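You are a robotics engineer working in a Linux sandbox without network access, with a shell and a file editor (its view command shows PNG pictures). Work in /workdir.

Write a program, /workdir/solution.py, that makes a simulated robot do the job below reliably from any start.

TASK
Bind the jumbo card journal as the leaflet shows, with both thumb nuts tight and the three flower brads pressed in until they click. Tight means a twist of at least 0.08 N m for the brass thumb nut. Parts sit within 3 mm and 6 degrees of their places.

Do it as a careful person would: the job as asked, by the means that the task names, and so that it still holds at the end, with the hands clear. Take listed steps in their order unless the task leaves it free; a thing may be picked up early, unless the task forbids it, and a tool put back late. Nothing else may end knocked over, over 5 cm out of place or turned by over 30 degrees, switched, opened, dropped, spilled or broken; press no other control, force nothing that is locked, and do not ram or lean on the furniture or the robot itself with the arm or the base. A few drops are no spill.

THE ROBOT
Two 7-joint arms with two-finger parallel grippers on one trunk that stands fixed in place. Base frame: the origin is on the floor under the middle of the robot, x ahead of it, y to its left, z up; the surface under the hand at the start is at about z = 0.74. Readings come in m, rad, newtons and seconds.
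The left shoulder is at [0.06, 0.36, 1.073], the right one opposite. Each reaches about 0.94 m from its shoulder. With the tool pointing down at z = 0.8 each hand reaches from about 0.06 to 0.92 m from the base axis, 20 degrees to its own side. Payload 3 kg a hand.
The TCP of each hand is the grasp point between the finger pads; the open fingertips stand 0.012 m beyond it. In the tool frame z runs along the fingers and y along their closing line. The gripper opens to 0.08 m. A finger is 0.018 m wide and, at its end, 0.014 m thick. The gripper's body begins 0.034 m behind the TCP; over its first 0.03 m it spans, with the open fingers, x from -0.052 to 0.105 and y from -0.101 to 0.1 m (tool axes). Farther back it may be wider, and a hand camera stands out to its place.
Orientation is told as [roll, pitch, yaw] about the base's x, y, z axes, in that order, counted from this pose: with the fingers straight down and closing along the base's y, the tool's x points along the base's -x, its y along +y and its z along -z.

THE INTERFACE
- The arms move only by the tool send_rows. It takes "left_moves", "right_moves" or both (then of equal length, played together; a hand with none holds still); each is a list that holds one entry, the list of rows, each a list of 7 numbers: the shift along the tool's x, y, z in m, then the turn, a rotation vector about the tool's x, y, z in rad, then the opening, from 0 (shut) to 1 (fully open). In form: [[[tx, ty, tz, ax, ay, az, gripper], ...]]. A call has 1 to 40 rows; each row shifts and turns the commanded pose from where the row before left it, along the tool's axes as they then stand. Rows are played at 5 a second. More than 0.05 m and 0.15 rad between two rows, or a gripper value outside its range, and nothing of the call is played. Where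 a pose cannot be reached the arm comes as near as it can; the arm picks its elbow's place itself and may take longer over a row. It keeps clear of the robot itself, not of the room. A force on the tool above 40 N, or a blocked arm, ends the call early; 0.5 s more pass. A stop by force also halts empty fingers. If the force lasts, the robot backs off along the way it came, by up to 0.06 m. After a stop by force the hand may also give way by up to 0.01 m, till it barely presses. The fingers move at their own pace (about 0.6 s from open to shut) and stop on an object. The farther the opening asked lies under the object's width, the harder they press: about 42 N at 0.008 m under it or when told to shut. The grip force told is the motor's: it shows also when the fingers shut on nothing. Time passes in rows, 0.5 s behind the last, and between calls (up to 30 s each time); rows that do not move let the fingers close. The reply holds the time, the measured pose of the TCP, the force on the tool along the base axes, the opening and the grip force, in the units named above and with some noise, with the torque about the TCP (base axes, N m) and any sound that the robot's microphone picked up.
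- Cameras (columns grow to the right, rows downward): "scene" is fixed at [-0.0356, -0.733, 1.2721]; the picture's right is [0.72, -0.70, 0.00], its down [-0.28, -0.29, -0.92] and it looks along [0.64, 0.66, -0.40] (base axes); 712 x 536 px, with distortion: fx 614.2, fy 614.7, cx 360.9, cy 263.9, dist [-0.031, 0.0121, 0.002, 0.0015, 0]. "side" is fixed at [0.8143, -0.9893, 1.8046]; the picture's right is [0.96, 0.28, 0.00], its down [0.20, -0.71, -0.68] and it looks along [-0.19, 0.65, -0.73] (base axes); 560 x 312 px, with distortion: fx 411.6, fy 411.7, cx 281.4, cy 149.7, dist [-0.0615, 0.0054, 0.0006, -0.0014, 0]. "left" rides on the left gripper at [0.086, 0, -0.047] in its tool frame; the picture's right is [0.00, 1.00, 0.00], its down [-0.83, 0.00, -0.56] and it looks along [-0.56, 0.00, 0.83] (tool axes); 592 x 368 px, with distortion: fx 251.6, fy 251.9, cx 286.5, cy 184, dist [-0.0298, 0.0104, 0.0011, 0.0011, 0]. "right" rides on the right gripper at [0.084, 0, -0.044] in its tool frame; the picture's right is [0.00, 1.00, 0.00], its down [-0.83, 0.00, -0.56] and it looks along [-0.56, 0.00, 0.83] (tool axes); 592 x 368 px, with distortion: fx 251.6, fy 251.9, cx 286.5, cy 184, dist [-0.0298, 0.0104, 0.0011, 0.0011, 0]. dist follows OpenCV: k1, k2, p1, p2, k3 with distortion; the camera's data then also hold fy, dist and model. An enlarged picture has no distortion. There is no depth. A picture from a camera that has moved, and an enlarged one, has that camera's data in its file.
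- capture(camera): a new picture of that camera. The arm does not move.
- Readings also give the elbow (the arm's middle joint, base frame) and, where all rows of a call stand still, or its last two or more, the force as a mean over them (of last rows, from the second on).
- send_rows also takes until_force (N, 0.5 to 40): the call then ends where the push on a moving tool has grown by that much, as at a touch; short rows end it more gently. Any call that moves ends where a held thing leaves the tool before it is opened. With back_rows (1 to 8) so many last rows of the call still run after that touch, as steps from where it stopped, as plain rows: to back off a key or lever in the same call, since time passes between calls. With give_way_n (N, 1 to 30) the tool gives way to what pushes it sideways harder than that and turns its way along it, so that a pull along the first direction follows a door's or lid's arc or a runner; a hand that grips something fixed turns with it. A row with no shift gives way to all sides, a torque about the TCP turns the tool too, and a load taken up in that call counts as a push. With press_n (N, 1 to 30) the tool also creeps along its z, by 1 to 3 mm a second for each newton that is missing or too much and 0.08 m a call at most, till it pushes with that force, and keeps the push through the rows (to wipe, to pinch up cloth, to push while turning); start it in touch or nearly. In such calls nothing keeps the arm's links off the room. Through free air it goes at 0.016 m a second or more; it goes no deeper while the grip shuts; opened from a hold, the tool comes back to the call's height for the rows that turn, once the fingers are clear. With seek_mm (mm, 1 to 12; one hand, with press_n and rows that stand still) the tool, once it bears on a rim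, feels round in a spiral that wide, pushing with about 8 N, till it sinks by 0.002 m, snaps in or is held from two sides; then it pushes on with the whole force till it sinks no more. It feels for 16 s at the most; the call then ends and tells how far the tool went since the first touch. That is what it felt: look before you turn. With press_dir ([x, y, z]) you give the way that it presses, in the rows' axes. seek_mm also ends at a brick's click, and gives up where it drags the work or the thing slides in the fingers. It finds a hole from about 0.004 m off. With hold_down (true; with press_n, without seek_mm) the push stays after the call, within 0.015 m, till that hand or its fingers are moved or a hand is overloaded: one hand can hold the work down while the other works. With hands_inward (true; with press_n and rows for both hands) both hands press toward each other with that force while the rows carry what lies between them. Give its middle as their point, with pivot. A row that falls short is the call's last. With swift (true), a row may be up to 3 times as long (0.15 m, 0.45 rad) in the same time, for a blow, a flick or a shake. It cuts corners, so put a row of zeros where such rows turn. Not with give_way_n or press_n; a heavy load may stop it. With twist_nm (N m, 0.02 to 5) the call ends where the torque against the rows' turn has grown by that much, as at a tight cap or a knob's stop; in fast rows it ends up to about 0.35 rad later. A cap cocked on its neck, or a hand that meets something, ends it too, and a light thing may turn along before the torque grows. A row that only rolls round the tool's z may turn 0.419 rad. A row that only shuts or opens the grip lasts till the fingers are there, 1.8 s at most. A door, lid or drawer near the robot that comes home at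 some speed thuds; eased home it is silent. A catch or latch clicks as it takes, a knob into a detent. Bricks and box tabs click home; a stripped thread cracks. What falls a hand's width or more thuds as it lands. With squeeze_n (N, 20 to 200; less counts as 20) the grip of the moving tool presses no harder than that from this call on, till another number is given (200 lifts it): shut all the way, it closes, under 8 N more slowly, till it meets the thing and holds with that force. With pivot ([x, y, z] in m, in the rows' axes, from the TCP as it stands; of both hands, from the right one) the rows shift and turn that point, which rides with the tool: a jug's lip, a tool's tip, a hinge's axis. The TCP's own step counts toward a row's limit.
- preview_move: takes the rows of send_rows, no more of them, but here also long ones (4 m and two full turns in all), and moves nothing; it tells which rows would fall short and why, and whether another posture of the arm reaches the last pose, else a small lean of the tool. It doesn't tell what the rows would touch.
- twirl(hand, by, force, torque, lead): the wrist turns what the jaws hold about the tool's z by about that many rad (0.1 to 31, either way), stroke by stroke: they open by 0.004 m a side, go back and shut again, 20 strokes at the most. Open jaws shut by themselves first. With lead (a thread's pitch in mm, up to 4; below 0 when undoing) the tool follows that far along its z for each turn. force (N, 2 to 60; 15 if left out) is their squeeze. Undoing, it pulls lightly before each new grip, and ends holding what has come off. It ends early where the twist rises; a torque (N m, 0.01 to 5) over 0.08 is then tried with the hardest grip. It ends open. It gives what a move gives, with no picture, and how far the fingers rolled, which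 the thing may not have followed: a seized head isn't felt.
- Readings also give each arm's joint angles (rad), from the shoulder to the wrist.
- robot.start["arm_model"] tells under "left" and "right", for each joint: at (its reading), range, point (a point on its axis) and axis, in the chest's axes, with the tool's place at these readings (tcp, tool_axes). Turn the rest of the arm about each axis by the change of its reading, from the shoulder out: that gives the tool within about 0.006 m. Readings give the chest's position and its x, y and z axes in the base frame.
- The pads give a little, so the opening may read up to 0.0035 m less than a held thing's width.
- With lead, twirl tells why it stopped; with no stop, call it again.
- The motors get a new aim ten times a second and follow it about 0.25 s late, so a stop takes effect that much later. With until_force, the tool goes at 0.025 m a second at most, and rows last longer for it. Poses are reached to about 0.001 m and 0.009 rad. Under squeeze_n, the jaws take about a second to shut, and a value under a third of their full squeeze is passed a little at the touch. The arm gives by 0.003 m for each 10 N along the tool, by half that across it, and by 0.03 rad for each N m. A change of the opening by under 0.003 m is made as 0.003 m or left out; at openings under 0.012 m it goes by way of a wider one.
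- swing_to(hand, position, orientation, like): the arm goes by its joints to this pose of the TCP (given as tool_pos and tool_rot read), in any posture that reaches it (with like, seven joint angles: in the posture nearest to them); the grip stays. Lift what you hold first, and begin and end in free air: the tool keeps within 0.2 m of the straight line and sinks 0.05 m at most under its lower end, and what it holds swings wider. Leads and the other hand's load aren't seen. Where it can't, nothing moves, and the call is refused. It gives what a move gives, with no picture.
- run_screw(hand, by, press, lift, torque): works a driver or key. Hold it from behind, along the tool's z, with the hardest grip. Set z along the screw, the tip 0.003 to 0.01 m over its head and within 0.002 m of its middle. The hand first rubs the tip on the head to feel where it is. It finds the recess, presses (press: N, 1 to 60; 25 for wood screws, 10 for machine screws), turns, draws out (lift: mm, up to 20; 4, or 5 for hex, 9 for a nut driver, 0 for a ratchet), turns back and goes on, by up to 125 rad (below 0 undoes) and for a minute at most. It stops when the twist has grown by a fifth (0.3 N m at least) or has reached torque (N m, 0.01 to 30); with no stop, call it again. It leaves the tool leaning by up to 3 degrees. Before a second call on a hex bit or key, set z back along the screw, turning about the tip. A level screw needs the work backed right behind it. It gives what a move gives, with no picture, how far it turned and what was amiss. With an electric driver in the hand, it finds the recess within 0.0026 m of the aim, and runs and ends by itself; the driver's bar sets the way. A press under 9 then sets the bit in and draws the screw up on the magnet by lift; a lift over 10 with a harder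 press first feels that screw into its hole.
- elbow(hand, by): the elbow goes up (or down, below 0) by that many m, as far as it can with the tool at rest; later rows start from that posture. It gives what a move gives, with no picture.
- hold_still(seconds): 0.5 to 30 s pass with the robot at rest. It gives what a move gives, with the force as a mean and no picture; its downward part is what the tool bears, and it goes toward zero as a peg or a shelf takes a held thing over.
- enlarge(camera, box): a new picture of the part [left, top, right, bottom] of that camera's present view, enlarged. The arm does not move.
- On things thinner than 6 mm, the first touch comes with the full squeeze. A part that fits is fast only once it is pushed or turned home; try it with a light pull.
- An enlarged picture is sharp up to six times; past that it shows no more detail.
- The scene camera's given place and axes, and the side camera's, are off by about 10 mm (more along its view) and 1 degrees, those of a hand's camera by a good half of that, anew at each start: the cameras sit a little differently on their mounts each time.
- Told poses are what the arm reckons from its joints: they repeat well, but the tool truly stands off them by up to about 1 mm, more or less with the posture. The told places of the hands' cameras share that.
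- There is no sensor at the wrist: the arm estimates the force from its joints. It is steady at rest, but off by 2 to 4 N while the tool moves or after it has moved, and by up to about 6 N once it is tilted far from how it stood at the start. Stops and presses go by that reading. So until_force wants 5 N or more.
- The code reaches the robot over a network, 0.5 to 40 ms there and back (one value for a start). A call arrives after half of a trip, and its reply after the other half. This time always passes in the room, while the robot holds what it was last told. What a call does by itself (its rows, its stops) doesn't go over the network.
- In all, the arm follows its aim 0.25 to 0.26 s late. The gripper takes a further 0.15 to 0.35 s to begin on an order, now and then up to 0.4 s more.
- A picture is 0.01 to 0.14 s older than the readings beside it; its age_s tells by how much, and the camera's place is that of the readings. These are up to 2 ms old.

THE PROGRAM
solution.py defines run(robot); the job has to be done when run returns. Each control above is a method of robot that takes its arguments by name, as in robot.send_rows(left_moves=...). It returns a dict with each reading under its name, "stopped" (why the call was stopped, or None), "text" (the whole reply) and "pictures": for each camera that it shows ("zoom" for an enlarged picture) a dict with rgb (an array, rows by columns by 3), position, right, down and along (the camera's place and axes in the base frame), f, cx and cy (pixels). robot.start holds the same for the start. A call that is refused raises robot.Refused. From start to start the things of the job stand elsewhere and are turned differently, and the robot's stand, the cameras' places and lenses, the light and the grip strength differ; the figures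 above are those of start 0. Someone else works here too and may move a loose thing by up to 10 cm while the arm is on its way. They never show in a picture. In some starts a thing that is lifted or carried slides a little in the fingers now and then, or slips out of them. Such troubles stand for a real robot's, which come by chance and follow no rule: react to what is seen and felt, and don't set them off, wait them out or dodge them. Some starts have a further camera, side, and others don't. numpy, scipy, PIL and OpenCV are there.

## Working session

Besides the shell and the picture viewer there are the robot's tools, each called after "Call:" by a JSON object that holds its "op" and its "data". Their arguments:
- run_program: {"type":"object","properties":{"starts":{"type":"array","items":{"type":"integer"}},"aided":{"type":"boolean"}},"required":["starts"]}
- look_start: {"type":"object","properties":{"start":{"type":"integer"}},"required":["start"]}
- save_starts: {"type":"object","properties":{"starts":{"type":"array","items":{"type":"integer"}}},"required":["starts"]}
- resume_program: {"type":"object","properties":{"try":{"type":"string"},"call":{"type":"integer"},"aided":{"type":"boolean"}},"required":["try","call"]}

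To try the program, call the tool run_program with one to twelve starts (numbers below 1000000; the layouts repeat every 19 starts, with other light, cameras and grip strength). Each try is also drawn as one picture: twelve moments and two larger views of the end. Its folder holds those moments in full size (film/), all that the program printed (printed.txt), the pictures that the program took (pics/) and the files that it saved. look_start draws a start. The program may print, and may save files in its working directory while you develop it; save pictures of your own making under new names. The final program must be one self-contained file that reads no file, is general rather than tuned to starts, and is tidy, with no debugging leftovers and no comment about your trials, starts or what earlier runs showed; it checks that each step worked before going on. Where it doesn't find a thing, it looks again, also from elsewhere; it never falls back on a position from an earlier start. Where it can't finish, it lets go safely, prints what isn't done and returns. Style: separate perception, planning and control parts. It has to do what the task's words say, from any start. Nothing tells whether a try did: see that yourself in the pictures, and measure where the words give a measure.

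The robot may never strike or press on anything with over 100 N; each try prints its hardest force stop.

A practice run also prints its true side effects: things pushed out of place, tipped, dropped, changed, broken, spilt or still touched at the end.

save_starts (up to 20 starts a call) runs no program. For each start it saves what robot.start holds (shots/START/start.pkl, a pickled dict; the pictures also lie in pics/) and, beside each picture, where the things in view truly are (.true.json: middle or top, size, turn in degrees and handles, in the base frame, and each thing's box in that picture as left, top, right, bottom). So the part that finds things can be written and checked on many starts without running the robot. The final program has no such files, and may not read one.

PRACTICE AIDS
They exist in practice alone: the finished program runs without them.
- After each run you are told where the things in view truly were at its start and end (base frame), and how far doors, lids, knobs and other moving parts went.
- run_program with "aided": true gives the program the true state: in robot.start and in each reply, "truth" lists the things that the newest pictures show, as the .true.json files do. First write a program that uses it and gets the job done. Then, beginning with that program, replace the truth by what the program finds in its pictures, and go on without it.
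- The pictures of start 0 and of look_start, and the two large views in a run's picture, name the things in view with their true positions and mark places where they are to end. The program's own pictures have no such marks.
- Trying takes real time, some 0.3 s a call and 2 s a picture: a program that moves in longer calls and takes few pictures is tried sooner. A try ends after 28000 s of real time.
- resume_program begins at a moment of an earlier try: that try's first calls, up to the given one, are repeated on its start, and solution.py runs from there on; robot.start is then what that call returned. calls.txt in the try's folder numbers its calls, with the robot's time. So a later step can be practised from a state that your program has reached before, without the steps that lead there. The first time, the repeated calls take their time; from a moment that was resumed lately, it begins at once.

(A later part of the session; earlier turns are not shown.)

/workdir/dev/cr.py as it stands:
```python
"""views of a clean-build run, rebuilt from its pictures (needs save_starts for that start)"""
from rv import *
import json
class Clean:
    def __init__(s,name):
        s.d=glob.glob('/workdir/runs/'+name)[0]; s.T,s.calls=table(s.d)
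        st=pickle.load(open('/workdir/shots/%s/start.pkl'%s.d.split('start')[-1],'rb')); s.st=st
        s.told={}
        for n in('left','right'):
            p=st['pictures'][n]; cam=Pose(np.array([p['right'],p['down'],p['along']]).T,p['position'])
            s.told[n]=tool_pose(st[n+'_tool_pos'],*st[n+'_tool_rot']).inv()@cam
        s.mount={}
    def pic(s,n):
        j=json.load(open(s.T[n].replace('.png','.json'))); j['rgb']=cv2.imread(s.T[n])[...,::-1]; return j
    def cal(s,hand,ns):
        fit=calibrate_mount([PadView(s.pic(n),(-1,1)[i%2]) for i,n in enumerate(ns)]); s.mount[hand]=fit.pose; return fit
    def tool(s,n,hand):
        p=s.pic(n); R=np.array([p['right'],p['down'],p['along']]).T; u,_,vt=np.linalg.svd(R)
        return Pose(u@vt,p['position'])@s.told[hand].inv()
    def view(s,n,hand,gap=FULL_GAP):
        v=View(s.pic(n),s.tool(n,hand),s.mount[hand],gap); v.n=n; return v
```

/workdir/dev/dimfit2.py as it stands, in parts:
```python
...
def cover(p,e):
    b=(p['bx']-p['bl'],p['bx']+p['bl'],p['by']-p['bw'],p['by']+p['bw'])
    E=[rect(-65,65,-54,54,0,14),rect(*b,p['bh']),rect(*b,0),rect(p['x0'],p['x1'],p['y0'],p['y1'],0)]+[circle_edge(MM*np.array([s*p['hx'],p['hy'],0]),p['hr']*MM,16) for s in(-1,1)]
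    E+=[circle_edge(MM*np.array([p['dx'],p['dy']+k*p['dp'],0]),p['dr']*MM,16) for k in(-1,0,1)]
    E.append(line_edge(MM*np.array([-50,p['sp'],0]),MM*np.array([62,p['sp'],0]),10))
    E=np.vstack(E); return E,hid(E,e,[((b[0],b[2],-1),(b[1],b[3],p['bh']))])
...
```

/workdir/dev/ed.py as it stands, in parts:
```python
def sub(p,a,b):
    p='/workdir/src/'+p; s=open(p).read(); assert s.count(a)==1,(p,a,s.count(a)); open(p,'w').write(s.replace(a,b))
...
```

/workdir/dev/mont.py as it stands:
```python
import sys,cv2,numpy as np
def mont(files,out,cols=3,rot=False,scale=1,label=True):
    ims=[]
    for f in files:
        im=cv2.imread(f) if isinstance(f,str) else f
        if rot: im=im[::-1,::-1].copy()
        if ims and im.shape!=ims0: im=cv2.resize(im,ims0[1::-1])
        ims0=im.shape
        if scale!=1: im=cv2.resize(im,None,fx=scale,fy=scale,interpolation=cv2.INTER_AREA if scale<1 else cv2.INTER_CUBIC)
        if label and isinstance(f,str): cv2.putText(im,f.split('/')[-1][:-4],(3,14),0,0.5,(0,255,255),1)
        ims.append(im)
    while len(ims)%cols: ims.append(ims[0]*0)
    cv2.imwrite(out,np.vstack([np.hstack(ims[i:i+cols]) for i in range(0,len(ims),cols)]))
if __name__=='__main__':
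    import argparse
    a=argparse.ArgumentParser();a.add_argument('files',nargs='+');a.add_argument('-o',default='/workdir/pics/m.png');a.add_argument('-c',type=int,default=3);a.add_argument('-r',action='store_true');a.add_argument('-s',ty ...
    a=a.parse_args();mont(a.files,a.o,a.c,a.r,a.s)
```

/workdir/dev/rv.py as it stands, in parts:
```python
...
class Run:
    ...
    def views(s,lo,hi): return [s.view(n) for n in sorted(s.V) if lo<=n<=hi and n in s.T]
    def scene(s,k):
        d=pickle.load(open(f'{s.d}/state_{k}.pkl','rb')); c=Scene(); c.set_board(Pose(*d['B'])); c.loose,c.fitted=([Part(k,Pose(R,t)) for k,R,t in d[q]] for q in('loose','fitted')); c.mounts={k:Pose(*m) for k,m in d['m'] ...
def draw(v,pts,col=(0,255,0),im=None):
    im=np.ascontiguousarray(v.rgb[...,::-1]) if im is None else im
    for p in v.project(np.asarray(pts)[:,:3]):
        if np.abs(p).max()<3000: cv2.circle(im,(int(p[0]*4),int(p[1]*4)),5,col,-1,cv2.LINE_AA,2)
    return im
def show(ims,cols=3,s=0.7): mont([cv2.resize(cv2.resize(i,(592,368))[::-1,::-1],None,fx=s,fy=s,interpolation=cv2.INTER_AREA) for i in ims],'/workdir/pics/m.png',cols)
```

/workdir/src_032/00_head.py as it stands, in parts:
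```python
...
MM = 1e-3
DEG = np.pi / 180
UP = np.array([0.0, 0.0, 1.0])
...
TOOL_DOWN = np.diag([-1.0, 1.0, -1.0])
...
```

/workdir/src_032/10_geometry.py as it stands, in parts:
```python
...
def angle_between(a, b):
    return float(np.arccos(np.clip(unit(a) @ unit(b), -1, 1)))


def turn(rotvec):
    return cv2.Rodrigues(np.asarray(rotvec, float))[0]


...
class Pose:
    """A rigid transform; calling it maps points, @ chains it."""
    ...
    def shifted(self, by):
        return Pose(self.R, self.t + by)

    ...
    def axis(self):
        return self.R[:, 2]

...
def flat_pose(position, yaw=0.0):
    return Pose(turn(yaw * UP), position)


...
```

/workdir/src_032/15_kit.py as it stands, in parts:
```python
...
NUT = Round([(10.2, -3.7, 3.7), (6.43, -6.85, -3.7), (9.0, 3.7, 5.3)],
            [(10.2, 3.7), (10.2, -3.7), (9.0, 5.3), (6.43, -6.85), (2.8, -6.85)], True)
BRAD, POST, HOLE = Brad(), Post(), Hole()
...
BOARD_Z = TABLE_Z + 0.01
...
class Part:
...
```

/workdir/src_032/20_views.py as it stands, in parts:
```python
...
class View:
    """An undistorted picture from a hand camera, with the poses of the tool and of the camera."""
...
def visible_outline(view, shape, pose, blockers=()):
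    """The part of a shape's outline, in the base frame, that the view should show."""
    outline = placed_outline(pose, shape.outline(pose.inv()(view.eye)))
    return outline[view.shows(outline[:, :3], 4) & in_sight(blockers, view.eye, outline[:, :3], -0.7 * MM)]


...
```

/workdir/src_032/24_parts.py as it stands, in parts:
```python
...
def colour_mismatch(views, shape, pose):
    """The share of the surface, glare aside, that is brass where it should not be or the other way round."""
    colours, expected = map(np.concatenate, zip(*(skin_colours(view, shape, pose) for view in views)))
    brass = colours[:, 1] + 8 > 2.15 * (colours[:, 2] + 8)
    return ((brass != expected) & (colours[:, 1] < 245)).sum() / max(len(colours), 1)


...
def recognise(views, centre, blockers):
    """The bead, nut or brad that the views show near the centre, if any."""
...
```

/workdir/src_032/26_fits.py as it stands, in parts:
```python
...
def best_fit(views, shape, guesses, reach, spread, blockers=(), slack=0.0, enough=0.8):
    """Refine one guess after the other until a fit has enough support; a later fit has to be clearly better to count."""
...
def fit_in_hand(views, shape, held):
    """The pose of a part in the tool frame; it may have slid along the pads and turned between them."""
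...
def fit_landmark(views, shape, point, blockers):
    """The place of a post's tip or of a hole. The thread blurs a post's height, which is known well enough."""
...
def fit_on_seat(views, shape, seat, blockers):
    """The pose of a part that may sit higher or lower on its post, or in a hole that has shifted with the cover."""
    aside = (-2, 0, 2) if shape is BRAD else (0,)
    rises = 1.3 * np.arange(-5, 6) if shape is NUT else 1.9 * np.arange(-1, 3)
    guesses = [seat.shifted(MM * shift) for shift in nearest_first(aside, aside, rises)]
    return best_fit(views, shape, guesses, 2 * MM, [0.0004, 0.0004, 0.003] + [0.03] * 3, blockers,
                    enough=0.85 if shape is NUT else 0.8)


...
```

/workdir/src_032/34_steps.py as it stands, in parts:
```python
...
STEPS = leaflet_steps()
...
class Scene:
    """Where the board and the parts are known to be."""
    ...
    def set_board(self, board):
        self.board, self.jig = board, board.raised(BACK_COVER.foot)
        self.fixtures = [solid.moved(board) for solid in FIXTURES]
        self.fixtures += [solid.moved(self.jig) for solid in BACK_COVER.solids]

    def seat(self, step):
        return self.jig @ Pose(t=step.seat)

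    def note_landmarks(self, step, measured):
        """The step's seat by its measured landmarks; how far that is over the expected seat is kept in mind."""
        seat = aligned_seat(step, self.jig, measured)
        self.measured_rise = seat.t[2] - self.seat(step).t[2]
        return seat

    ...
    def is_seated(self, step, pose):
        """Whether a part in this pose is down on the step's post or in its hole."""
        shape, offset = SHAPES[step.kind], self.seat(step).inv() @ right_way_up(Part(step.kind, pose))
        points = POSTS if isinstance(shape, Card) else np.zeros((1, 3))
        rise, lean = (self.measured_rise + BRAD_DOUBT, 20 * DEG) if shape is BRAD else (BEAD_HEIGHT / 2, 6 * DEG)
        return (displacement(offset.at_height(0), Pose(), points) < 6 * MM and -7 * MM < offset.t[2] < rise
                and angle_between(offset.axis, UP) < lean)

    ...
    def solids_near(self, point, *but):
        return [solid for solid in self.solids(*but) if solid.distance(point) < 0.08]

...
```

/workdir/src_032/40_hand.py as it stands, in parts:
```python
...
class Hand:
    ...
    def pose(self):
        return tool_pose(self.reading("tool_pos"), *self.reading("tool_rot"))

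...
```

View /workdir/pics/m.png

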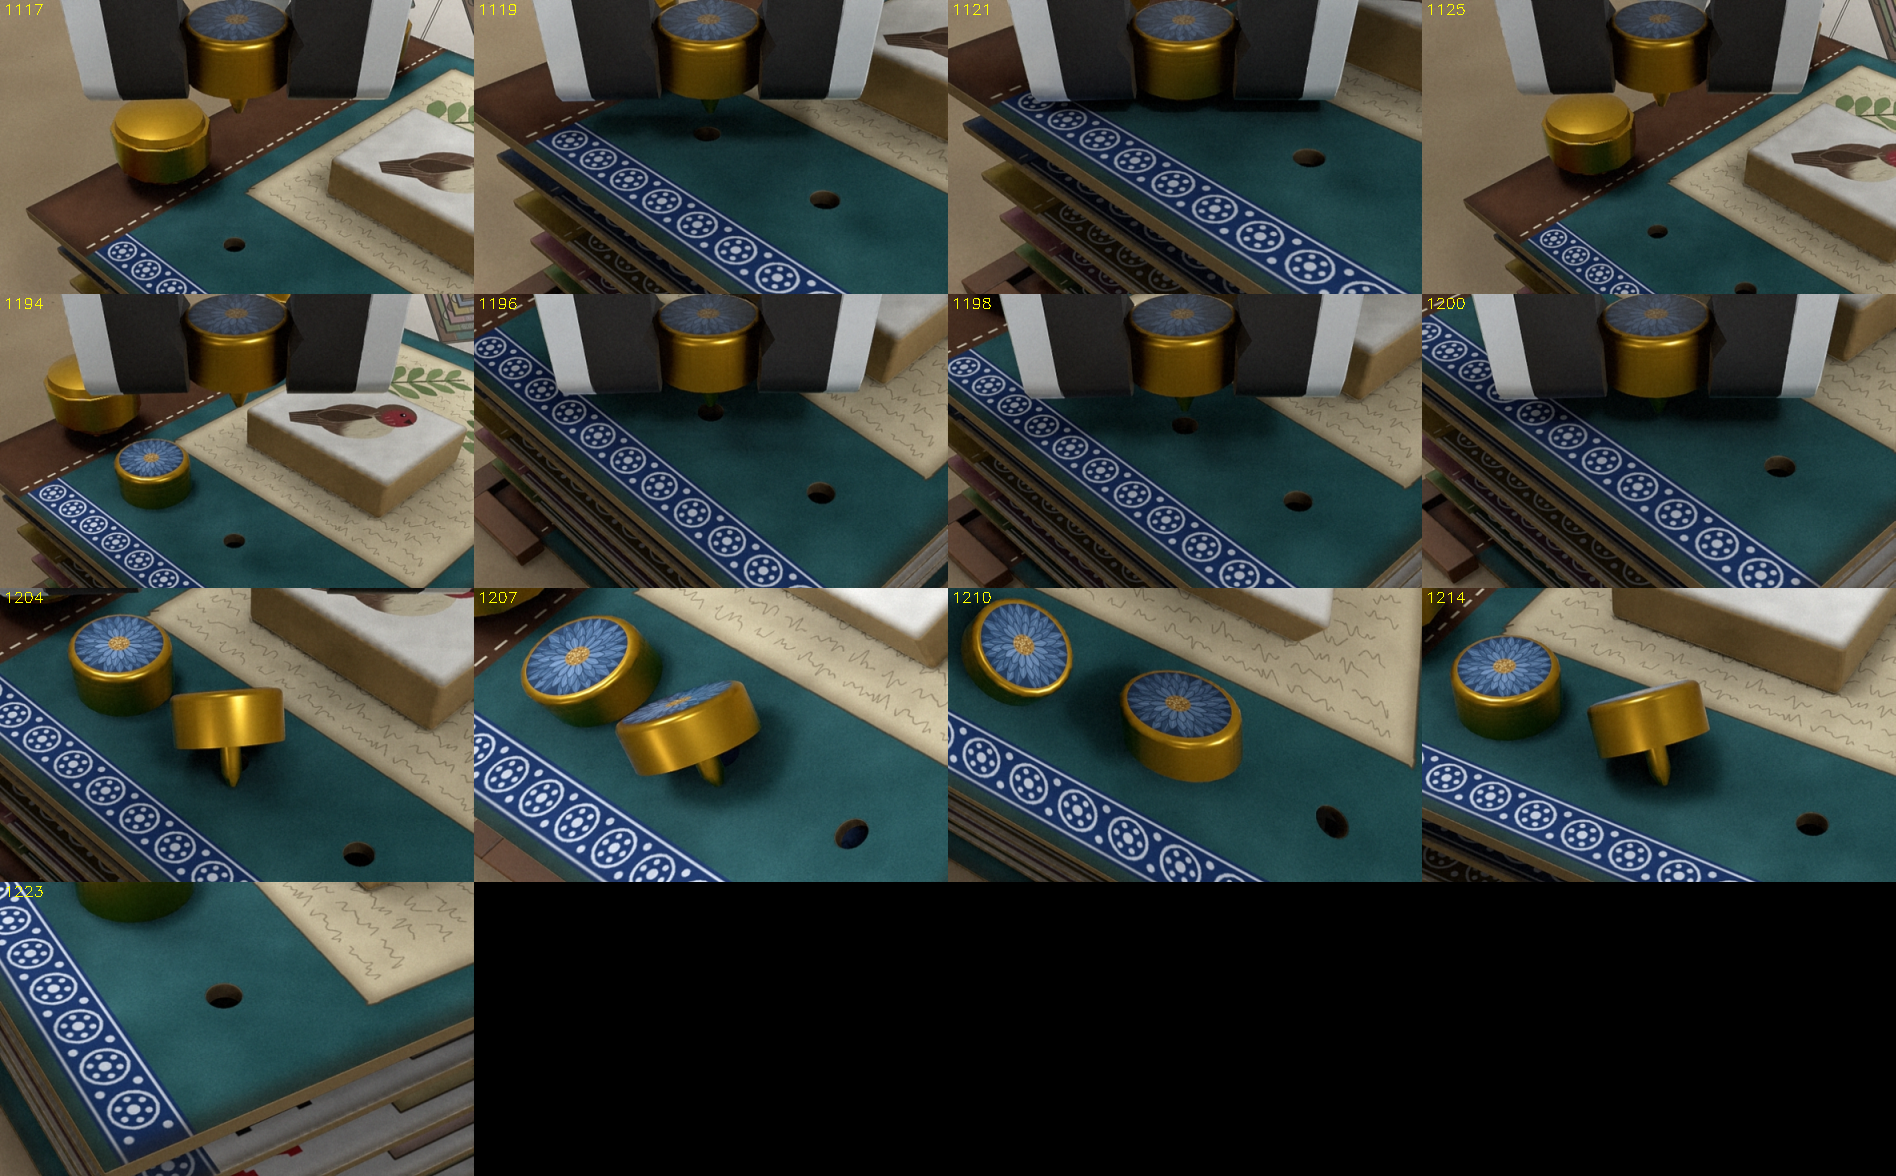

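```bash
cd /workdir; sed -n 1,49p src/26_fits.py; cat src/20_views.py | sed -n 1,175p; sed -n 1,26p runs/032_start258/calls.txt | tr '\n' ';'
```

```text
# ----------------------------------------------------------------------------
# Perception: things whose poses are roughly known
# ----------------------------------------------------------------------------

FAIR_SUPPORT = 0.55


def best_fit(views, shape, guesses, reach, spread, blockers=(), slack=0.0, enough=0.8):
    """Refine one guess after the other until a fit has enough support; a later fit has to be clearly better to count."""
    best = None
    for guess in guesses:
        fit = refine(views, shape, guess, reach, spread, blockers, slack)
        fit = refine(views, shape, fit.pose, reach / 3, spread, blockers, slack)
        if best is None or fit.support > best.support + 0.04:
            best = fit
        if fit.support >= enough:
            break
    return best


def nearest_first(*ranges):
    return sorted(grid_points(*ranges), key=np.linalg.norm)


def fit_lying_card(views, part, blockers, other_guesses=()):
    """A card's pose from close views: first its lean is sought, then its place, as printed lines mimic edges."""
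    def best_of(guesses):
        return best_fit(views, part.shape, guesses, 4 * MM, [0.005] * 3 + [0.1] * 3, blockers, 0.5 * MM, 0.75)

    leans = [part.pose.turned(5 * DEG * np.array([x, y, 0]), part.pose.t).raised(5 * MM * z)
             for x, y, z in nearest_first(*[(-1, 0, 1)] * 3)]
    pose = best_of([*other_guesses, *leans]).pose
    return best_of(pose @ Pose(t=4 * MM * shift) for shift in nearest_first(range(-2, 3), range(-2, 3), (0,)))


def fit_below(view, part, blockers):
    """The pose of a resting part from the hand that is about to take it."""
    return best_fit([view], part.shape, [part.pose], 2.5 * MM, [0.002, 0.002, 0.0004] + [0.02] * 3, blockers)


def fit_in_hand(views, shape, held):
    """The pose of a part in the tool frame; it may have slid along the pads and turned between them."""
    size, grip = np.linalg.norm(shape.points, axis=1).max(), held(shape.handle.pose.t)
    guesses = (held.turned((0, spin * 4 * MM / size, 0), grip).shifted(2.5 * MM * np.array([x, 0, z]))
               for x, z, spin in nearest_first(range(-3, 4), range(-2, 3), range(-2, 3)))
    return best_fit(views, shape, guesses, 1.8 * MM, [0.002, 0.0005, 0.002, 0.03, 0.12, 0.02],
                    enough=0.75 if isinstance(shape, Card) else 0.88)


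# ----------------------------------------------------------------------------
# Perception: pictures and model fitting
# ----------------------------------------------------------------------------

def nominal_mount():
    sin, cos = np.sin(CAMERA_TILT), np.cos(CAMERA_TILT)
    return Pose(np.array([[0, 1, 0], [-cos, 0, -sin], [-sin, 0, cos]]).T, CAMERA_PLACE)


class View:
    """An undistorted picture from a hand camera, with the poses of the tool and of the camera."""

    def __init__(self, picture, tool, mount, gap):
        self.rgb = np.ascontiguousarray(picture["rgb"][..., :3])
        self.smooth = cv2.GaussianBlur(self.rgb.astype(np.float32), (0, 0), 0.9)
        self.f = float(picture["f"])
        self.centre = np.array([picture["cx"], picture["cy"]], float)
        self.tool, self.camera = tool, tool @ mount
        self.fingers = [solid.moved(tool) for solid in finger_solids(gap)]

    @property
    def eye(self):
        return self.camera.t

    def project(self, points):
        q = (np.asarray(points, float) - self.eye) @ self.camera.R
        return self.centre + self.f * q[..., :2] / np.maximum(q[..., 2:], 1e-3)

    def rays(self, pixels):
        x = (np.asarray(pixels, float) - self.centre) / self.f
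        return unit(np.concatenate([x, np.ones_like(x[..., :1])], -1) @ self.camera.R.T)

    def scale_at(self, point):
        """Pixels per metre at that point."""
        return self.f / max((point - self.eye) @ self.camera.axis, 1e-3)

    def in_frame(self, pixels, margin=2):
        size = np.array(self.rgb.shape[1::-1])
        return np.all((pixels >= margin) & (pixels <= size - 1 - margin), axis=-1)

    def shows(self, points, margin=2):
        """Whether each point is in the picture and not behind a finger."""
        return self.in_frame(self.project(points), margin) & in_sight(self.fingers, self.eye, points, 0.3 * MM)

    def sample(self, pixels, method=cv2.INTER_LINEAR):
        pixels = np.asarray(pixels, np.float32)
        table = pixels if pixels.ndim == 3 else pixels.reshape(1, -1, 2)
        colours = cv2.remap(self.smooth, table, None, method, borderMode=cv2.BORDER_REPLICATE)
        return colours.reshape(pixels.shape[:-1] + (3,))

    def colours(self, points):
        return self.sample(self.project(points))

    def project_outline(self, outline):
        """Pixels of an outline's points and the normals of its edges in the picture."""
        pixels = self.project(outline[:, :3])
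        along = unit(self.project(outline[:, :3] + 1e-4 * outline[:, 3:6]) - pixels)
        return pixels, np.column_stack([along[:, 1], -along[:, 0]])


def find_edges(view, pixels, normals, reach):
    """Offset along each normal of the best colour edge within reach (pixels), and its contrast."""
    step = 0.5 if reach < 8 else 1.0
    steps = np.arange(-np.ceil(reach) - 2, np.ceil(reach) + 2.01, step)
    colours = view.sample(pixels[:, None] + steps[:, None] * normals[:, None], cv2.INTER_CUBIC)
    profile = np.sqrt(np.maximum(colours, 0) + 30)
    span = int(round(1 / step))
    slope = np.linalg.norm(profile[:, 2 * span:] - profile[:, :-2 * span], axis=-1)
    steps = steps[span + 1:-span - 1]
    before, here, after = slope[:, :-2], slope[:, 1:-1], slope[:, 2:]
    merit = np.where((here >= before) & (here >= after), np.sqrt(here) * (1 - 0.45 * (steps / (reach + 1)) ** 2), 0)
    rows, best = np.arange(len(pixels)), merit.argmax(1)
    b, h, a = before[rows, best], here[rows, best], after[rows, best]
    offset = steps[best] + step * np.clip(0.5 * (b - a) / np.minimum(b - 2 * h + a, -1e-6), -1, 1)
    return offset, np.where(merit[rows, best] > 0, h, 0)


def visible_outline(view, shape, pose, blockers=()):
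    """The part of a shape's outline, in the base frame, that the view should show."""
    outline = placed_outline(pose, shape.outline(pose.inv()(view.eye)))
    return outline[view.shows(outline[:, :3], 4) & in_sight(blockers, view.eye, outline[:, :3], -0.7 * MM)]


Fit = namedtuple("Fit", "pose support count")
GOOD_SUPPORT = 0.7


def refine(views, shape, pose, reach, spread, blockers=(), slack=0.25 * MM):
    """Move a shape until its outline lies on the edges in the views.

    reach is how far from the outline edges are sought at first. spread tells how far the pose is expected to shift
    along and to turn about the base axes, slack how far each view may be off by itself.
    The result's support is the share of the outline that ends on an edge.
    """
    stiffness = np.diag(1 / np.r_[spread, np.full(2 * len(views), slack + 1e-6)] ** 2)
    moved = np.zeros(len(stiffness))
    hits = count = 0
    for reach in np.r_[reach, np.geomspace(reach, 0.25 * MM, 6), 0.25 * MM]:
        normal_matrix, gradient = stiffness.copy(), -stiffness @ moved
        hits = count = 0
        for index, view in enumerate(views):
            outline = visible_outline(view, shape, pose, blockers)
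            if len(outline) == 0:
                continue
            unknowns = np.r_[0:6, 6 + 2 * index, 7 + 2 * index]
            pixels, normals = view.project_outline(outline)
            scale = view.scale_at(outline[:, :3].mean(0))
            reach_px = max(2.5, reach * scale)
            offset, contrast = find_edges(view, pixels + scale * moved[unknowns[6:]], normals, reach_px)
            q = (outline[:, :3] - view.eye) @ view.camera.R
            slope = np.column_stack([normals, -(normals * q[:, :2]).sum(1) / q[:, 2]]) * (view.f / q[:, 2:])
            slope = slope @ view.camera.R.T
            jacobian = np.hstack([slope, np.cross(outline[:, :3] - pose.t, slope), scale * normals])
            clear = np.clip((contrast - 0.15) / 0.35, 0, 1)
            weight = 0.3 * clear / (1 + (offset / (0.35 * reach_px)) ** 2) ** 2
            normal_matrix[np.ix_(unknowns, unknowns)] += jacobian.T @ (jacobian * weight[:, None])
            gradient[unknowns] += jacobian.T @ (weight * offset)
            hits += (clear * (np.abs(offset) < max(1.2, 0.25 * MM * scale))).sum()
            count += len(offset)
        step = np.linalg.solve(normal_matrix, gradient)
        moved += step
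        pose = Pose(turn(step[3:6]) @ pose.R, pose.t + step[:3])
    return Fit(pose, hits / max(count, 1), count)


def pad_corners(side):
    return PAD_OUTLINE * [1, side, 1] + [0, side * FULL_GAP / 2, 0]


class OpenPads:
    """The edges of the open finger pads that the hand's own camera sees."""

    @staticmethod
    def outline(_eye):
        edges = ((1, 16), (3, 10), (5, 2), (8, 3), (9, 3), (10, 6), (11, 3), (13, 9), (14, 10), (15, 10))
        return np.vstack([line_edge(corners[i], corners[(i + 1) % len(corners)], count, 0.15)
                          for corners in (pad_corners(-1), pad_corners(1)) for i, count in edges])


class PadView(View):
    """A picture of one open finger, taken as if the camera sat exactly on its mount."""

    def __init__(self, picture, side):
        super().__init__(picture, Pose(), nominal_mount(), FULL_GAP)
        self.side, self.fingers = side, []

    def pad_ray(self):
        """The ray to the middle of the dark pad, and how well its silhouette matched."""
        corners = pad_corners(self.side)
        middle = self.project(corners.mean(0))
        darkness = cv2.resize(-np.sqrt(self.smooth.max(-1)), None, fx=0.25, fy=0.25, interpolation=cv2.INTER_AREA)
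        darkness = cv2.copyMakeBorder(darkness, 45, 45, 45, 45, cv2.BORDER_REPLICATE)
        found = []
        for size in (0.82, 0.9, 1.0, 1.1, 1.22):
            shape = np.zeros((91, 91), np.float32)
            cv2.fillPoly(shape, [np.int32(16 * (45 + size * (self.project(corners) - middle) / 4))], 1, shift=4)
            _, match, _, place = cv2.minMaxLoc(cv2.matchTemplate(darkness, shape, cv2.TM_CCOEFF_NORMED))
            found.append((match, place))
        match, place = max(found)
        return self.rays(4 * np.array(place) + 1.5), match


def calibrate_mount(views):
    """The camera's true pose in the tool frame, from pictures of the hand's own open fingers."""
    lhs, rhs = np.zeros((3, 3)), np.zeros(3)
    for side in (-1, 1):
        ray, _ = max((view.pad_ray() for view in views if view.side == side), key=lambda found: found[1])
        across = np.eye(3) - np.outer(ray, ray)
        lhs += across
        rhs += across @ (CAMERA_PLACE - pad_corners(side).mean(0))

    fit = refine(views, OpenPads(), Pose(t=np.linalg.solve(lhs, rhs)), 1.6 * MM, [0.01] * 3 + [0.008] * 3, slack=0)
    return fit._replace(pose=fit.pose.inv() @ nominal_mount())


1 0.1 s capture;2 0.1 s capture;3 0.1 s enlarge;4 0.2 s enlarge;5 0.3 s enlarge;6 0.3 s enlarge;7 2.9 s send_rows;8 3.6 s send_rows;9 4.3 s send_rows;10 4.4 s enlarge;11 4.4 s enlarge;12 4.5 s enlarge;13 4.5 s enlarge;14 4.7 s enlarge;15 4.7 s enlarge;16 4.8 s enlarge;17 4.8 s enlarge;18 7.2 s send_rows;19 7.9 s send_rows;20 7.9 s enlarge;21 8.0 s enlarge;22 8.1 s enlarge;23 8.1 s enlarge;24 10.7 s send_rows;25 11.4 s send_rows;26 12.1 s send_rows;
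```

```bash
cd /workdir && cat src/24_parts.py
```

```text
# ----------------------------------------------------------------------------
# Perception: small parts from close by
# ----------------------------------------------------------------------------

PATCH_SCALE = 1.5 / MM
PATCH_HALF = 60
LEAST_RECOGNITION = 0.6


def spread_axes(spacing):
    """Directions all over the sphere, straight up first."""
    return [turn(azimuth * UP) @ (np.sin(tilt), 0, np.cos(tilt))
            for tilt in np.linspace(0, np.pi, round(np.pi / spacing) + 1)
            for azimuth in np.linspace(0, 2 * np.pi, max(round(2 * np.pi * np.sin(tilt) / spacing), 1), endpoint=False)]


class Patch:
    """The edges that a view shows round a point, at a coarse scale, for trying a shape at many shifts at once."""

    def __init__(self, view, centre, shifts):
        self.view, self.middle = view, view.project(centre)
        self.zoom = PATCH_SCALE / view.scale_at(centre)
        pixels = self.middle + (np.indices((2 * PATCH_HALF + 1,) * 2).T - PATCH_HALF) / self.zoom
        blurred = cv2.GaussianBlur(view.smooth, (0, 0), 0.4 / self.zoom)
        colours = cv2.remap(blurred, np.float32(pixels), None, cv2.INTER_LINEAR, borderMode=cv2.BORDER_REPLICATE)
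        edges = edge_maps(np.log(colours + 15), 0.3)
        edges = 0.5 * (edges + widened(edges, 3))
        self.edges = edges - np.array([cv2.GaussianBlur(layer, (0, 0), 5) for layer in edges])
        cells = np.round((view.project(centre + shifts) - self.middle) * self.zoom).astype(int)
        self.reach = min(np.abs(cells).max(), PATCH_HALF - 20)
        self.columns, self.rows = (np.clip(cells, -self.reach, self.reach) + self.reach).T

    def matches(self, shape, pose):
        """The number of outline points that lie on edges at each shift, and the number tried."""
        outline = placed_outline(pose, shape.outline(pose.inv()(self.view.eye)))
        pixels, normals = self.view.project_outline(outline)
        cells = ((pixels - self.middle) * self.zoom + PATCH_HALF)[:, ::-1]
        _, apart = np.unique(np.column_stack([cells // 2, direction_of(normals)]), axis=0, return_index=True)
        matches = shifted_matches(self.edges, cells[apart], normals[apart], self.reach)
        return len(apart) * matches[self.rows, self.columns], len(apart)


def visible_skin(view, shape, pose):
    return in_sight(shape.solids, pose.inv()(view.eye), shape.skin) & view.shows(pose(shape.skin))


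def skin_colours(view, shape, pose):
    """The colours on the visible surface of a turned part, and whether each should be brass."""
    seen = visible_skin(view, shape, pose)
    return view.colours(pose(0.9 * shape.skin))[seen], shape.brass[seen]


def colour_mismatch(views, shape, pose):
    """The share of the surface, glare aside, that is brass where it should not be or the other way round."""
    colours, expected = map(np.concatenate, zip(*(skin_colours(view, shape, pose) for view in views)))
    brass = colours[:, 1] + 8 > 2.15 * (colours[:, 2] + 8)
    return ((brass != expected) & (colours[:, 1] < 245)).sum() / max(len(colours), 1)


def print_share(views, shape, pose):
    """The share of the surface, away from the outline, that shows edges as a printed card does."""
    busy = []
    for view in views:
        scale, skin = view.scale_at(pose.t), visible_skin(view, shape, pose)
        outline = view.project(pose(shape.outline(pose.inv()(view.eye))[:, :3]))
        pixels = view.project(pose(shape.skin[skin]))
        pixels = pixels[np.linalg.norm(pixels[:, None] - outline, axis=-1).min(1) > 1.2 * MM * scale]
        if len(pixels):
            colours = np.log(view.sample(pixels[:, None] + 0.4 * MM * scale * grid_points((-1, 0, 1), (-1, 0, 1))) + 15)
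            busy.extend(np.ptp(colours, axis=1).max(1) > 0.25)
    return np.mean(busy) if busy else 0.0


def implausibility(views, shape, pose, blockers):
    """How much speaks against a fit: wrong colours, print on a plain bead, or a pose that is sunk into something."""
    sunk = -clearance(blockers, pose(shape.points), 0.0)
    printed = print_share(views, shape, pose) if shape is BEAD else 0.0
    return 0.5 * colour_mismatch(views, shape, pose) + max(printed - 0.15, 0) + max(sunk - 3 * MM, 0) / (10 * MM)


def search_round(patches, shape, centre, shifts, axes, blockers, keep):
    """The best fit of a turned part among the given directions of its axis and shifts from the centre."""
    views = [patch.view for patch in patches]
    fits = []
    for axis in axes:
        pose = Pose(frame_about(axis), centre)
        hits, counts = zip(*(patch.matches(shape, pose) for patch in patches))
        share = sum(hits) / sum(counts)
        fits.append(Fit(pose.shifted(shifts[share.argmax()]), share.max(), sum(counts)))

    def judged(fits):
        fits = [fit._replace(support=fit.support * min(fit.count / (30 * len(views)), 1)
                             - implausibility(views, shape, fit.pose, blockers)) for fit in fits]
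        return sorted(fits, key=lambda fit: -fit.support)

    fits = judged(sorted(fits, key=lambda fit: -fit.support)[:4 * keep])
    for count in (keep, 2):
        fits = judged([refine(views, shape, fit.pose, 1.5 * MM, [0.002] * 3 + [0.2] * 3, blockers, 0.5 * MM)
                       for fit in fits[:count]])
    return fits[0]


def kind_of(views, shape, pose):
    if shape is not BEAD:
        return "nut" if shape is NUT else "brad"
    brightness = np.concatenate([skin_colours(view, shape, pose)[0][:, 1] / np.median(view.smooth[::8, ::8, 1])
                                 for view in views])
    return "white bead" if np.percentile(brightness, 65) > 0.85 else "brown bead"


def recognise(views, centre, blockers):
    """The bead, nut or brad that the views show near the centre, if any."""
    shifts = MM * grid_points(np.arange(-11, 12), np.arange(-11, 12), np.arange(-12, 13))
    shifts = shifts[clearance(blockers, (centre + shifts)[:, None], 2 * MM) > MM]
    if len(shifts) == 0:
        return None
    patches = [Patch(view, centre, shifts) for view in views]
    found = []
    for axes, keep, convincing in (([UP], 1, 0.85), (spread_axes(12 * DEG), 10, LEAST_RECOGNITION)):
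        for shape in (BEAD, BRAD, NUT):
            tried = [axis for axis in axes if axis[2] > -0.11 or not shape.reversible]
            found.append((search_round(patches, shape, centre, shifts, tried, blockers, keep), shape))
        fit, shape = max(found, key=lambda item: item[0].support)
        if fit.support > convincing:
            return Part(kind_of(views, shape, fit.pose), fit.pose)
    return None
```

```bash
cd /workdir && cat > dev/e_258.py <<'E'
from cr import *
np.set_printoptions(precision=2,suppress=True)
r=Clean('032_start258'); f=r.cal('right',[16,17,22,23]); print('mount',f.pose.t*1e3,f.support)
ims=[]
def tilt(p): return np.degrees(np.arctan2(p.axis[0],-p.axis[2])).round(1),np.degrees(np.arctan2(p.axis[1],-p.axis[2])).round(1)
for ns in ((1117,1119,1121,1125),(1162,1164,1166),(1194,1196,1198,1200),(1239,1241,1243)):
    held=Pose(TOOL_DOWN,(0,0,7.5*MM))
    for n in ns:
        w=View(r.pic(n),Pose(),r.mount['right'],0.0146); g=fit_in_hand([w],BRAD,held); held=g.pose
        print(n,g.pose.t*1e3,tilt(g.pose),'tip',g.pose(-9*MM*UP)*1e3,round(g.support,2),g.count)
        if n in(1117,1121,1194,1196): ims.append(draw(w,visible_outline(w,BRAD,g.pose)))
sc=Scene(); sc.set_board(flat_pose(np.array([0.665,-0.029,BOARD_Z]),0.0)); sc.fitted=[Part(s.kind,sc.seat(s)) for s in STEPS[:18]]
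st=STEPS[18]; h=fit_landmark([r.view(n,'right') for n in(1177,1181,1184)],HOLE,sc.jig(st.points)[0],()); seat=sc.note_landmarks(st,h.pose.t[None]); print('seat',seat.t*1e3,h.support)
for vs in ([r.view(1204,'right',0.02)],[r.view(n,'right') for n in(1207,1210,1214)]):
    f=fit_on_seat(vs,BRAD,seat,sc.solids_near(seat.t)); print((f.pose.t-seat.t)*1e3,angle_between(f.pose.axis,UP)/DEG,f.support,f.count,sc.is_seated(st,f.pose),colour_mismatch(vs,BRAD,f.pose))
    ims+=[draw(v,visible_outline(v,BRAD,f.pose)) for v in vs]
p=recognise(vs,seat.t,sc.solids_near(seat.t)); print(p.kind,(p.pose.t-seat.t)*1e3,angle_between(p.pose.axis,UP)/DEG)
show(ims,4,0.8)
E
dev/py dev/e_258.py; python3 - <<'E'
import glob,re,numpy as np
A={}
for d in sorted(glob.glob('/workdir/runs/01[79]_*')+glob.glob('/workdir/runs/02[36]_*')):
    for blk in open(d+'/log.txt').read().split('STEP ')[1:]:
        kind=blk.split('@')[0].split()[-1]
        s=re.findall(r'seat (\[.*?\]) z ([\d.]+) ([\d.]+) s([\d.]+)/(\d+)',blk)
        if s: A.setdefault(kind,[]).append((float(s[-1][3]),float(s[-1][2]),int(s[-1][4])))
for k,v in A.items():
    v=np.array(v); print(k,len(v),'support',np.sort(v[:,0])[:10],np.median(v[:,0]),'tilt',np.sort(v[:,1])[-5:])
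E
```

```text
mount [ 86.06  -1.88 -29.15] 1.0
1117 [-0.31 -0.21  7.56] (np.float64(0.2), np.float64(-0.0)) tip [-0.34 -0.2  16.56] 0.91 45
1119 [ 0.17 -0.2   7.38] (np.float64(0.1), np.float64(-0.0)) tip [ 0.16 -0.2  16.38] 0.91 46
1121 [ 0.37 -0.14  7.23] (np.float64(0.7), np.float64(-0.4)) tip [ 0.26 -0.08 16.23] 0.93 45
1125 [-0.33 -0.2   7.58] (np.float64(0.2), np.float64(-0.1)) tip [-0.36 -0.18 16.58] 0.89 45
1162 [-0.31 -0.19  7.75] (np.float64(-0.1), np.float64(0.6)) tip [-0.3  -0.28 16.75] 0.92 49
1164 [-0.15 -0.2   7.68] (np.float64(-0.0), np.float64(0.8)) tip [-0.15 -0.32 16.68] 0.94 49
1166 [ 0.09 -0.2   7.55] (np.float64(0.3), np.float64(0.8)) tip [ 0.05 -0.33 16.54] 0.92 45
1194 [ 1.09 -0.13  5.88] (np.float64(12.8), np.float64(-0.5)) tip [-0.9  -0.05 14.66] 0.88 32
1196 [ 1.07 -0.15  6.25] (np.float64(9.2), np.float64(-0.6)) tip [-0.37 -0.05 15.13] 0.88 33
1198 [-2.1  -0.15  0.27] (np.float64(11.4), np.float64(-0.5)) tip [-3.88 -0.07  9.09] 1.0 12
1200 [-2.31 -0.32  0.16] (np.float64(12.6), np.float64(-0.8)) tip [-4.27 -0.2   8.95] 0.92 12
1239 [ 0.02 -0.22  8.45] (np.float64(-0.3), np.float64(-0.7)) tip [ 0.06 -0.11 17.45] 0.96 59
1241 [ 0.75 -0.25  8.15] (np.float64(-0.3), np.float64(-0.3)) tip [ 0.8  -0.2  17.15] 0.97 57
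1243 [ 0.58 -0.19  8.23] (np.float64(-0.3), np.float64(-0.9)) tip [ 0.63 -0.05 17.23] 0.94 59
seat [623.91 -39.8  810.32] 0.8613018
[ 0.13 -2.06  1.24] 1.8104601971189156 0.5459934 77 True 0.8113207547169812
[-0.37 -1.75 -2.02] 1.4213369047729625 0.5988136 226 True 0.7578616352201258
brad [-0.57  1.    2.39] 39.407450735013704
bead 480 support [0.72 0.75 0.82 0.83 0.84 0.84 0.84 0.85 0.85 0.85] 0.96 tilt [1.6 1.6 1.6 1.9 2.1]
page 192 support [0.77 0.81 0.82 0.82 0.82 0.82 0.82 0.83 0.83 0.83] 0.91 tilt [0.6 0.7 0.8 0.8 1. ]
cover 48 support [0.78 0.79 0.79 0.8  0.81 0.81 0.81 0.81 0.82 0.82] 0.86 tilt [0.6 0.6 0.6 0.7 0.7]
nut 92 support [0.78 0.82 0.84 0.84 0.84 0.85 0.86 0.87 0.87 0.87] 0.915 tilt [0.5 0.5 0.6 0.6 0.9]
brad 134 support [0.83 0.86 0.88 0.91 0.91 0.93 0.93 0.94 0.94 0.94] 0.99 tilt [1.6 1.8 2.  2.2 2.3]
```

View /workdir/pics/m.png

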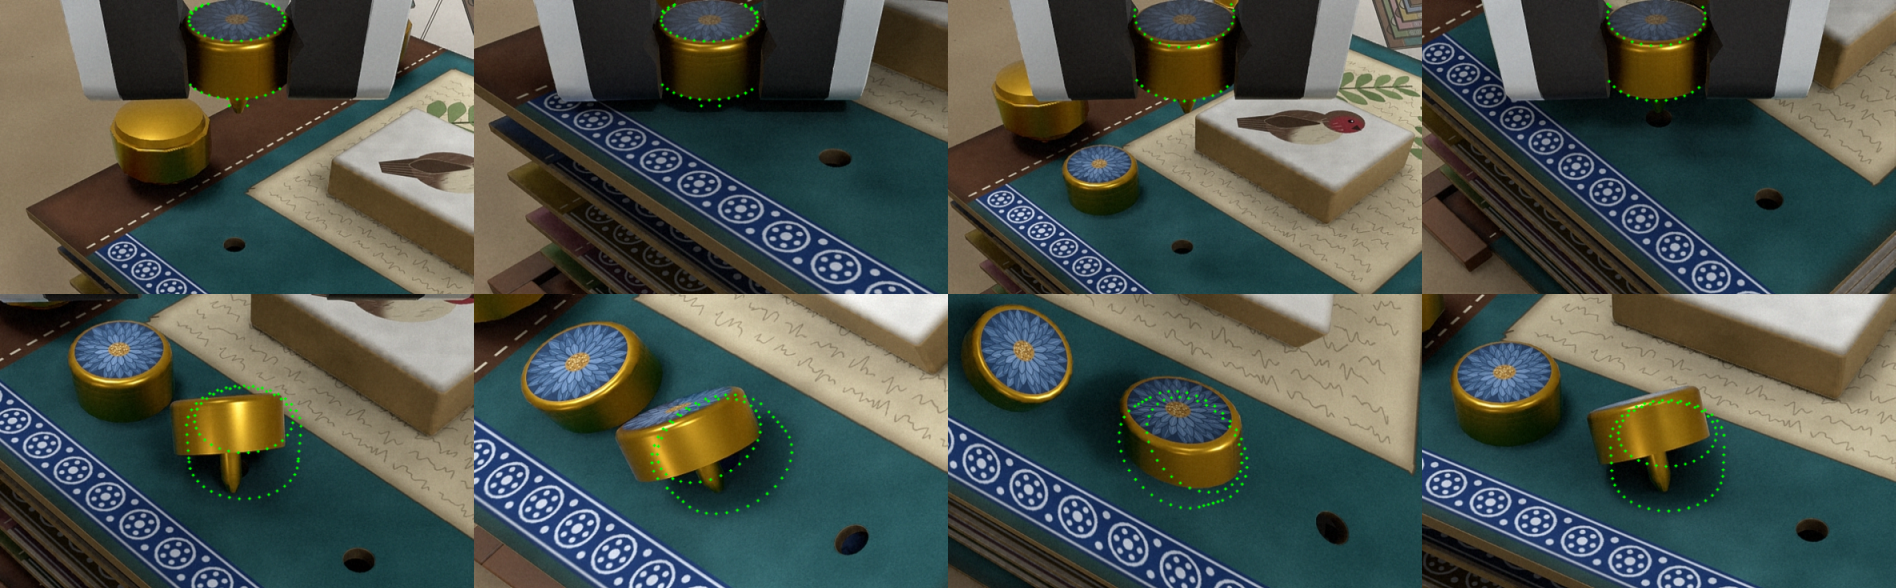

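```bash
cd /workdir
cat > dev/e_seatb.py <<'E'
from rv import *
import re
from multiprocessing import Pool
def one(d):
    r=Run(d.split('/')[-1]); txt=open(d+'/log.txt').read(); true=[];false=[];ratio=[]
    for blk in txt.split(' try ')[1:]:
        c=[int(x) for x in re.findall(r'inhand .* s[\d.]+/(\d+)',blk)]
        ratio+=[(b/a,a) for a,b in zip(c,c[1:])]
    rng=np.random.default_rng(0)
    for blk in txt.split('STEP ')[18:]:
        k=int(blk.split()[0]); s=re.findall(r'seat .* z ([\d.]+) [\d.]+ s([\d.]+)/(\d+) @(\d+)',blk); m=re.findall(r'mark (\[.*?\])',blk)
        if not s or not m or int(s[-1][2])>100: continue
        sc=r.scene(k); seat=sc.seat(STEPS[k]).shifted(MM*np.array(eval(m[-1]))); v=[r.view(int(s[-1][3]))]
        f=fit_on_seat(v,BRAD,seat,sc.solids_near(seat.t)); true.append((f.support,colour_mismatch(v,BRAD,f.pose)))
    for p,t,n in re.findall(r'found brad (\[.*?\]) ([\d.]+) @(\d+)',txt)[:3]:
        if 30<float(t)<50:
            vs=r.views(int(n)-8,int(n))[-3:]
            seat=Pose(t=np.array(eval(p))+MM*np.r_[rng.uniform(-2,2,2),-2.4])
            for v in [[x] for x in vs]+[vs]:
                f=fit_on_seat(v,BRAD,seat,()); false.append((f.support,colour_mismatch(v,BRAD,f.pose),len(v)))
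    return true,false,ratio
if __name__=='__main__':
    R=Pool(4).map(one,sorted(glob.glob('/workdir/runs/019_*')+glob.glob('/workdir/runs/02[36]_*')))
    T,F,Q=(np.array(sum((x[i] for x in R),[])) for i in range(3)); np.set_printoptions(precision=2,suppress=True)
    print('true',len(T),'support',np.sort(T[:,0])[:6],'mismatch',np.sort(T[:,1])[-6:],np.median(T[:,1]),'combined',np.sort(T[:,0]-.5*T[:,1])[:6])
    print('false',len(F),'support',np.sort(F[:,0])[-8:],'mismatch',np.sort(F[:,1])[:8],'combined',np.sort(F[:,0]-.5*F[:,1])[-8:])
    print('count ratio',len(Q),Q[np.argsort(Q[:,0])[:14]].T)
E
nproc; timeout 560 dev/py dev/e_seatb.py
```

```text
2
true 105 support [0.81 0.86 0.9  0.91 0.92 0.93] mismatch [0.15 0.15 0.15 0.16 0.16 0.16] 0.12264150943396226 combined [0.74 0.79 0.83 0.85 0.86 0.87]
false 44 support [0.67 0.67 0.68 0.68 0.71 0.73 0.74 0.78] mismatch [0.35 0.36 0.36 0.36 0.36 0.36 0.37 0.38] combined [0.48 0.48 0.49 0.5  0.51 0.52 0.53 0.56]
count ratio 1430 [[  0.77   0.8    0.86   0.91   0.91   0.92   0.93   0.93   0.94   0.94
    0.95   0.95   0.95   0.95]
 [ 57.   289.   244.   337.   288.    59.    58.    58.   283.   246.
   57.    57.    57.    58.  ]]
```

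```bash
cd /workdir && cat > /tmp/e2.py <<'E'
from ed import *
sub('26_fits.py','''def best_fit(views, shape, guesses, reach, spread, blockers=(), slack=0.0, enough=0.8):
    """Refine one guess after the other until a fit has enough support; a later fit has to be clearly better to count."""
''','''def best_fit(views, shape, guesses, reach, spread, blockers=(), slack=0.0, enough=0.8, least_count=1):
    """Refine one guess after the other until a fit has enough support; a later fit has to be clearly better to count.

    A fit that leaves fewer than least_count points of its outline in view loses support in proportion.
    """
''')
sub('26_fits.py','''        if best is None or fit.support > best.support + 0.04:
''','''        fit = fit._replace(support=fit.support * min(fit.count / least_count, 1))
        if best is None or fit.support > best.support + 0.04:
''')
sub('26_fits.py','''    return best_fit(views, shape, guesses, 1.8 * MM, [0.002, 0.0005, 0.002, 0.03, 0.12, 0.02],
                    enough=0.75 if isinstance(shape, Card) else 0.88)
''','''    in_view = sum(len(visible_outline(view, shape, held)) for view in views)
    return best_fit(views, shape, guesses, 1.8 * MM, [0.002, 0.0005, 0.002, 0.03, 0.12, 0.02],
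                    enough=0.75 if isinstance(shape, Card) else 0.88, least_count=max(0.9 * in_view, 1))
''')
sub('26_fits.py','''    """The pose of a part that may sit higher or lower on its post, or in a hole that has shifted with the cover."""
''','''    """The pose of a part that may sit higher or lower on its post, or in a hole that has shifted with the cover.

    A brad that has tipped over shows edges enough for an upright outline, so its colours have to agree as well.
    """
''')
sub('26_fits.py','''    return best_fit(views, shape, guesses, 2 * MM, [0.0004, 0.0004, 0.003] + [0.03] * 3, blockers,
                    enough=0.85 if shape is NUT else 0.8)
''','''    fit = best_fit(views, shape, guesses, 2 * MM, [0.0004, 0.0004, 0.003] + [0.03] * 3, blockers,
                   enough=0.85 if shape is NUT else 0.8)
    return fit._replace(support=fit.support - colour_mismatch(views, shape, fit.pose)) if shape is BRAD else fit
''')
E
dev/py /tmp/e2.py && dev/build.sh && dev/py dev/e_258.py | sed 's/np.float64//g'
cat > dev/e_258b.py <<'E'
from cr import *
np.set_printoptions(precision=1,suppress=True,linewidth=200)
r=Clean('032_start258'); r.cal('right',[16,17,22,23]); rng=np.random.default_rng(0)
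for ns in ((1117,1119,1121,1125),(1162,1164,1166),(1194,1196,1198,1200),(1239,1241,1243)):
    out=[]
    for k in range(8):
        held=Pose(turn((0,rng.normal()*DEG,0))@TOOL_DOWN@turn(rng.uniform(0,6)*UP),(rng.normal()*.3*MM,0,7.5*MM))
        for n in ns:
            g=fit_in_hand([View(r.pic(n),Pose(),r.mount['right'],0.0146)],BRAD,held); held=g.pose
            out.append((np.degrees(np.arctan2(held.axis[0],-held.axis[2])),*held(-9*MM*UP)[::2]*1e3,g.support*100,g.count))
    print(ns,'tilt,tipx,tipz,support,count  min',np.min(out,0),'max',np.max(out,0))
E
timeout 500 dev/py dev/e_258b.py
```

```text
mount [ 86.06  -1.88 -29.15] 1.0
1117 [-0.31 -0.21  7.56] ((0.2), (-0.0)) tip [-0.34 -0.2  16.56] 0.91 45
1119 [ 0.17 -0.2   7.38] ((0.1), (-0.0)) tip [ 0.16 -0.2  16.38] 0.91 46
1121 [ 0.37 -0.14  7.23] ((0.7), (-0.4)) tip [ 0.26 -0.08 16.23] 0.93 45
1125 [-0.33 -0.2   7.58] ((0.2), (-0.1)) tip [-0.36 -0.18 16.58] 0.89 45
1162 [-0.31 -0.19  7.75] ((-0.1), (0.6)) tip [-0.3  -0.28 16.75] 0.92 49
1164 [-0.15 -0.2   7.68] ((-0.0), (0.8)) tip [-0.15 -0.32 16.68] 0.94 49
1166 [ 0.09 -0.2   7.55] ((0.3), (0.8)) tip [ 0.05 -0.33 16.54] 0.92 45
1194 [ 1.38 -0.25  7.12] ((2.0), (-0.3)) tip [ 1.06 -0.21 16.11] 0.82 43
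1196 [ 0.11 -0.18  7.42] ((0.1), (0.6)) tip [ 0.09 -0.29 16.42] 0.93 46
1198 [ 0.12 -0.2   7.41] ((0.3), (0.7)) tip [ 0.08 -0.31 16.41] 0.96 45
1200 [-1.66 -0.08  8.08] ((3.8), (0.2)) tip [-2.26 -0.12 17.06] 0.9 43
1239 [ 0.02 -0.22  8.45] ((-0.3), (-0.7)) tip [ 0.06 -0.11 17.45] 0.96 59
1241 [ 0.75 -0.25  8.15] ((-0.3), (-0.3)) tip [ 0.8  -0.2  17.15] 0.97 57
1243 [ 0.58 -0.19  8.23] ((-0.3), (-0.9)) tip [ 0.63 -0.05 17.23] 0.94 59
seat [623.91 -39.8  810.32] 0.8613018
[ 0.13 -2.06  1.24] 1.8104601971189156 -0.265327367017854 77 True 0.8113207547169812
[-0.37 -1.75 -2.02] 1.4213369047729625 -0.15904804183252208 226 True 0.7578616352201258
brad [-0.57  1.    2.39] 39.407450735013704
(1117, 1119, 1121, 1125) tilt,tipx,tipz,support,count  min [ 0.1 -4.8 16.  80.  40. ] max [ 6.6  0.8 18.  95.6 47. ]
(1162, 1164, 1166) tilt,tipx,tipz,support,count  min [-0.2 -2.7 16.1 88.4 43. ] max [ 3.4  0.9 17.4 99.2 49. ]
(1194, 1196, 1198, 1200) tilt,tipx,tipz,support,count  min [-0.7 -4.4 15.9 81.2 41. ] max [ 4.9  1.8 18.  95.8 47. ]
(1239, 1241, 1243) tilt,tipx,tipz,support,count  min [-0.4  0.  17.2 91.9 58. ] max [-0.1  0.8 17.5 97.6 60. ]
```

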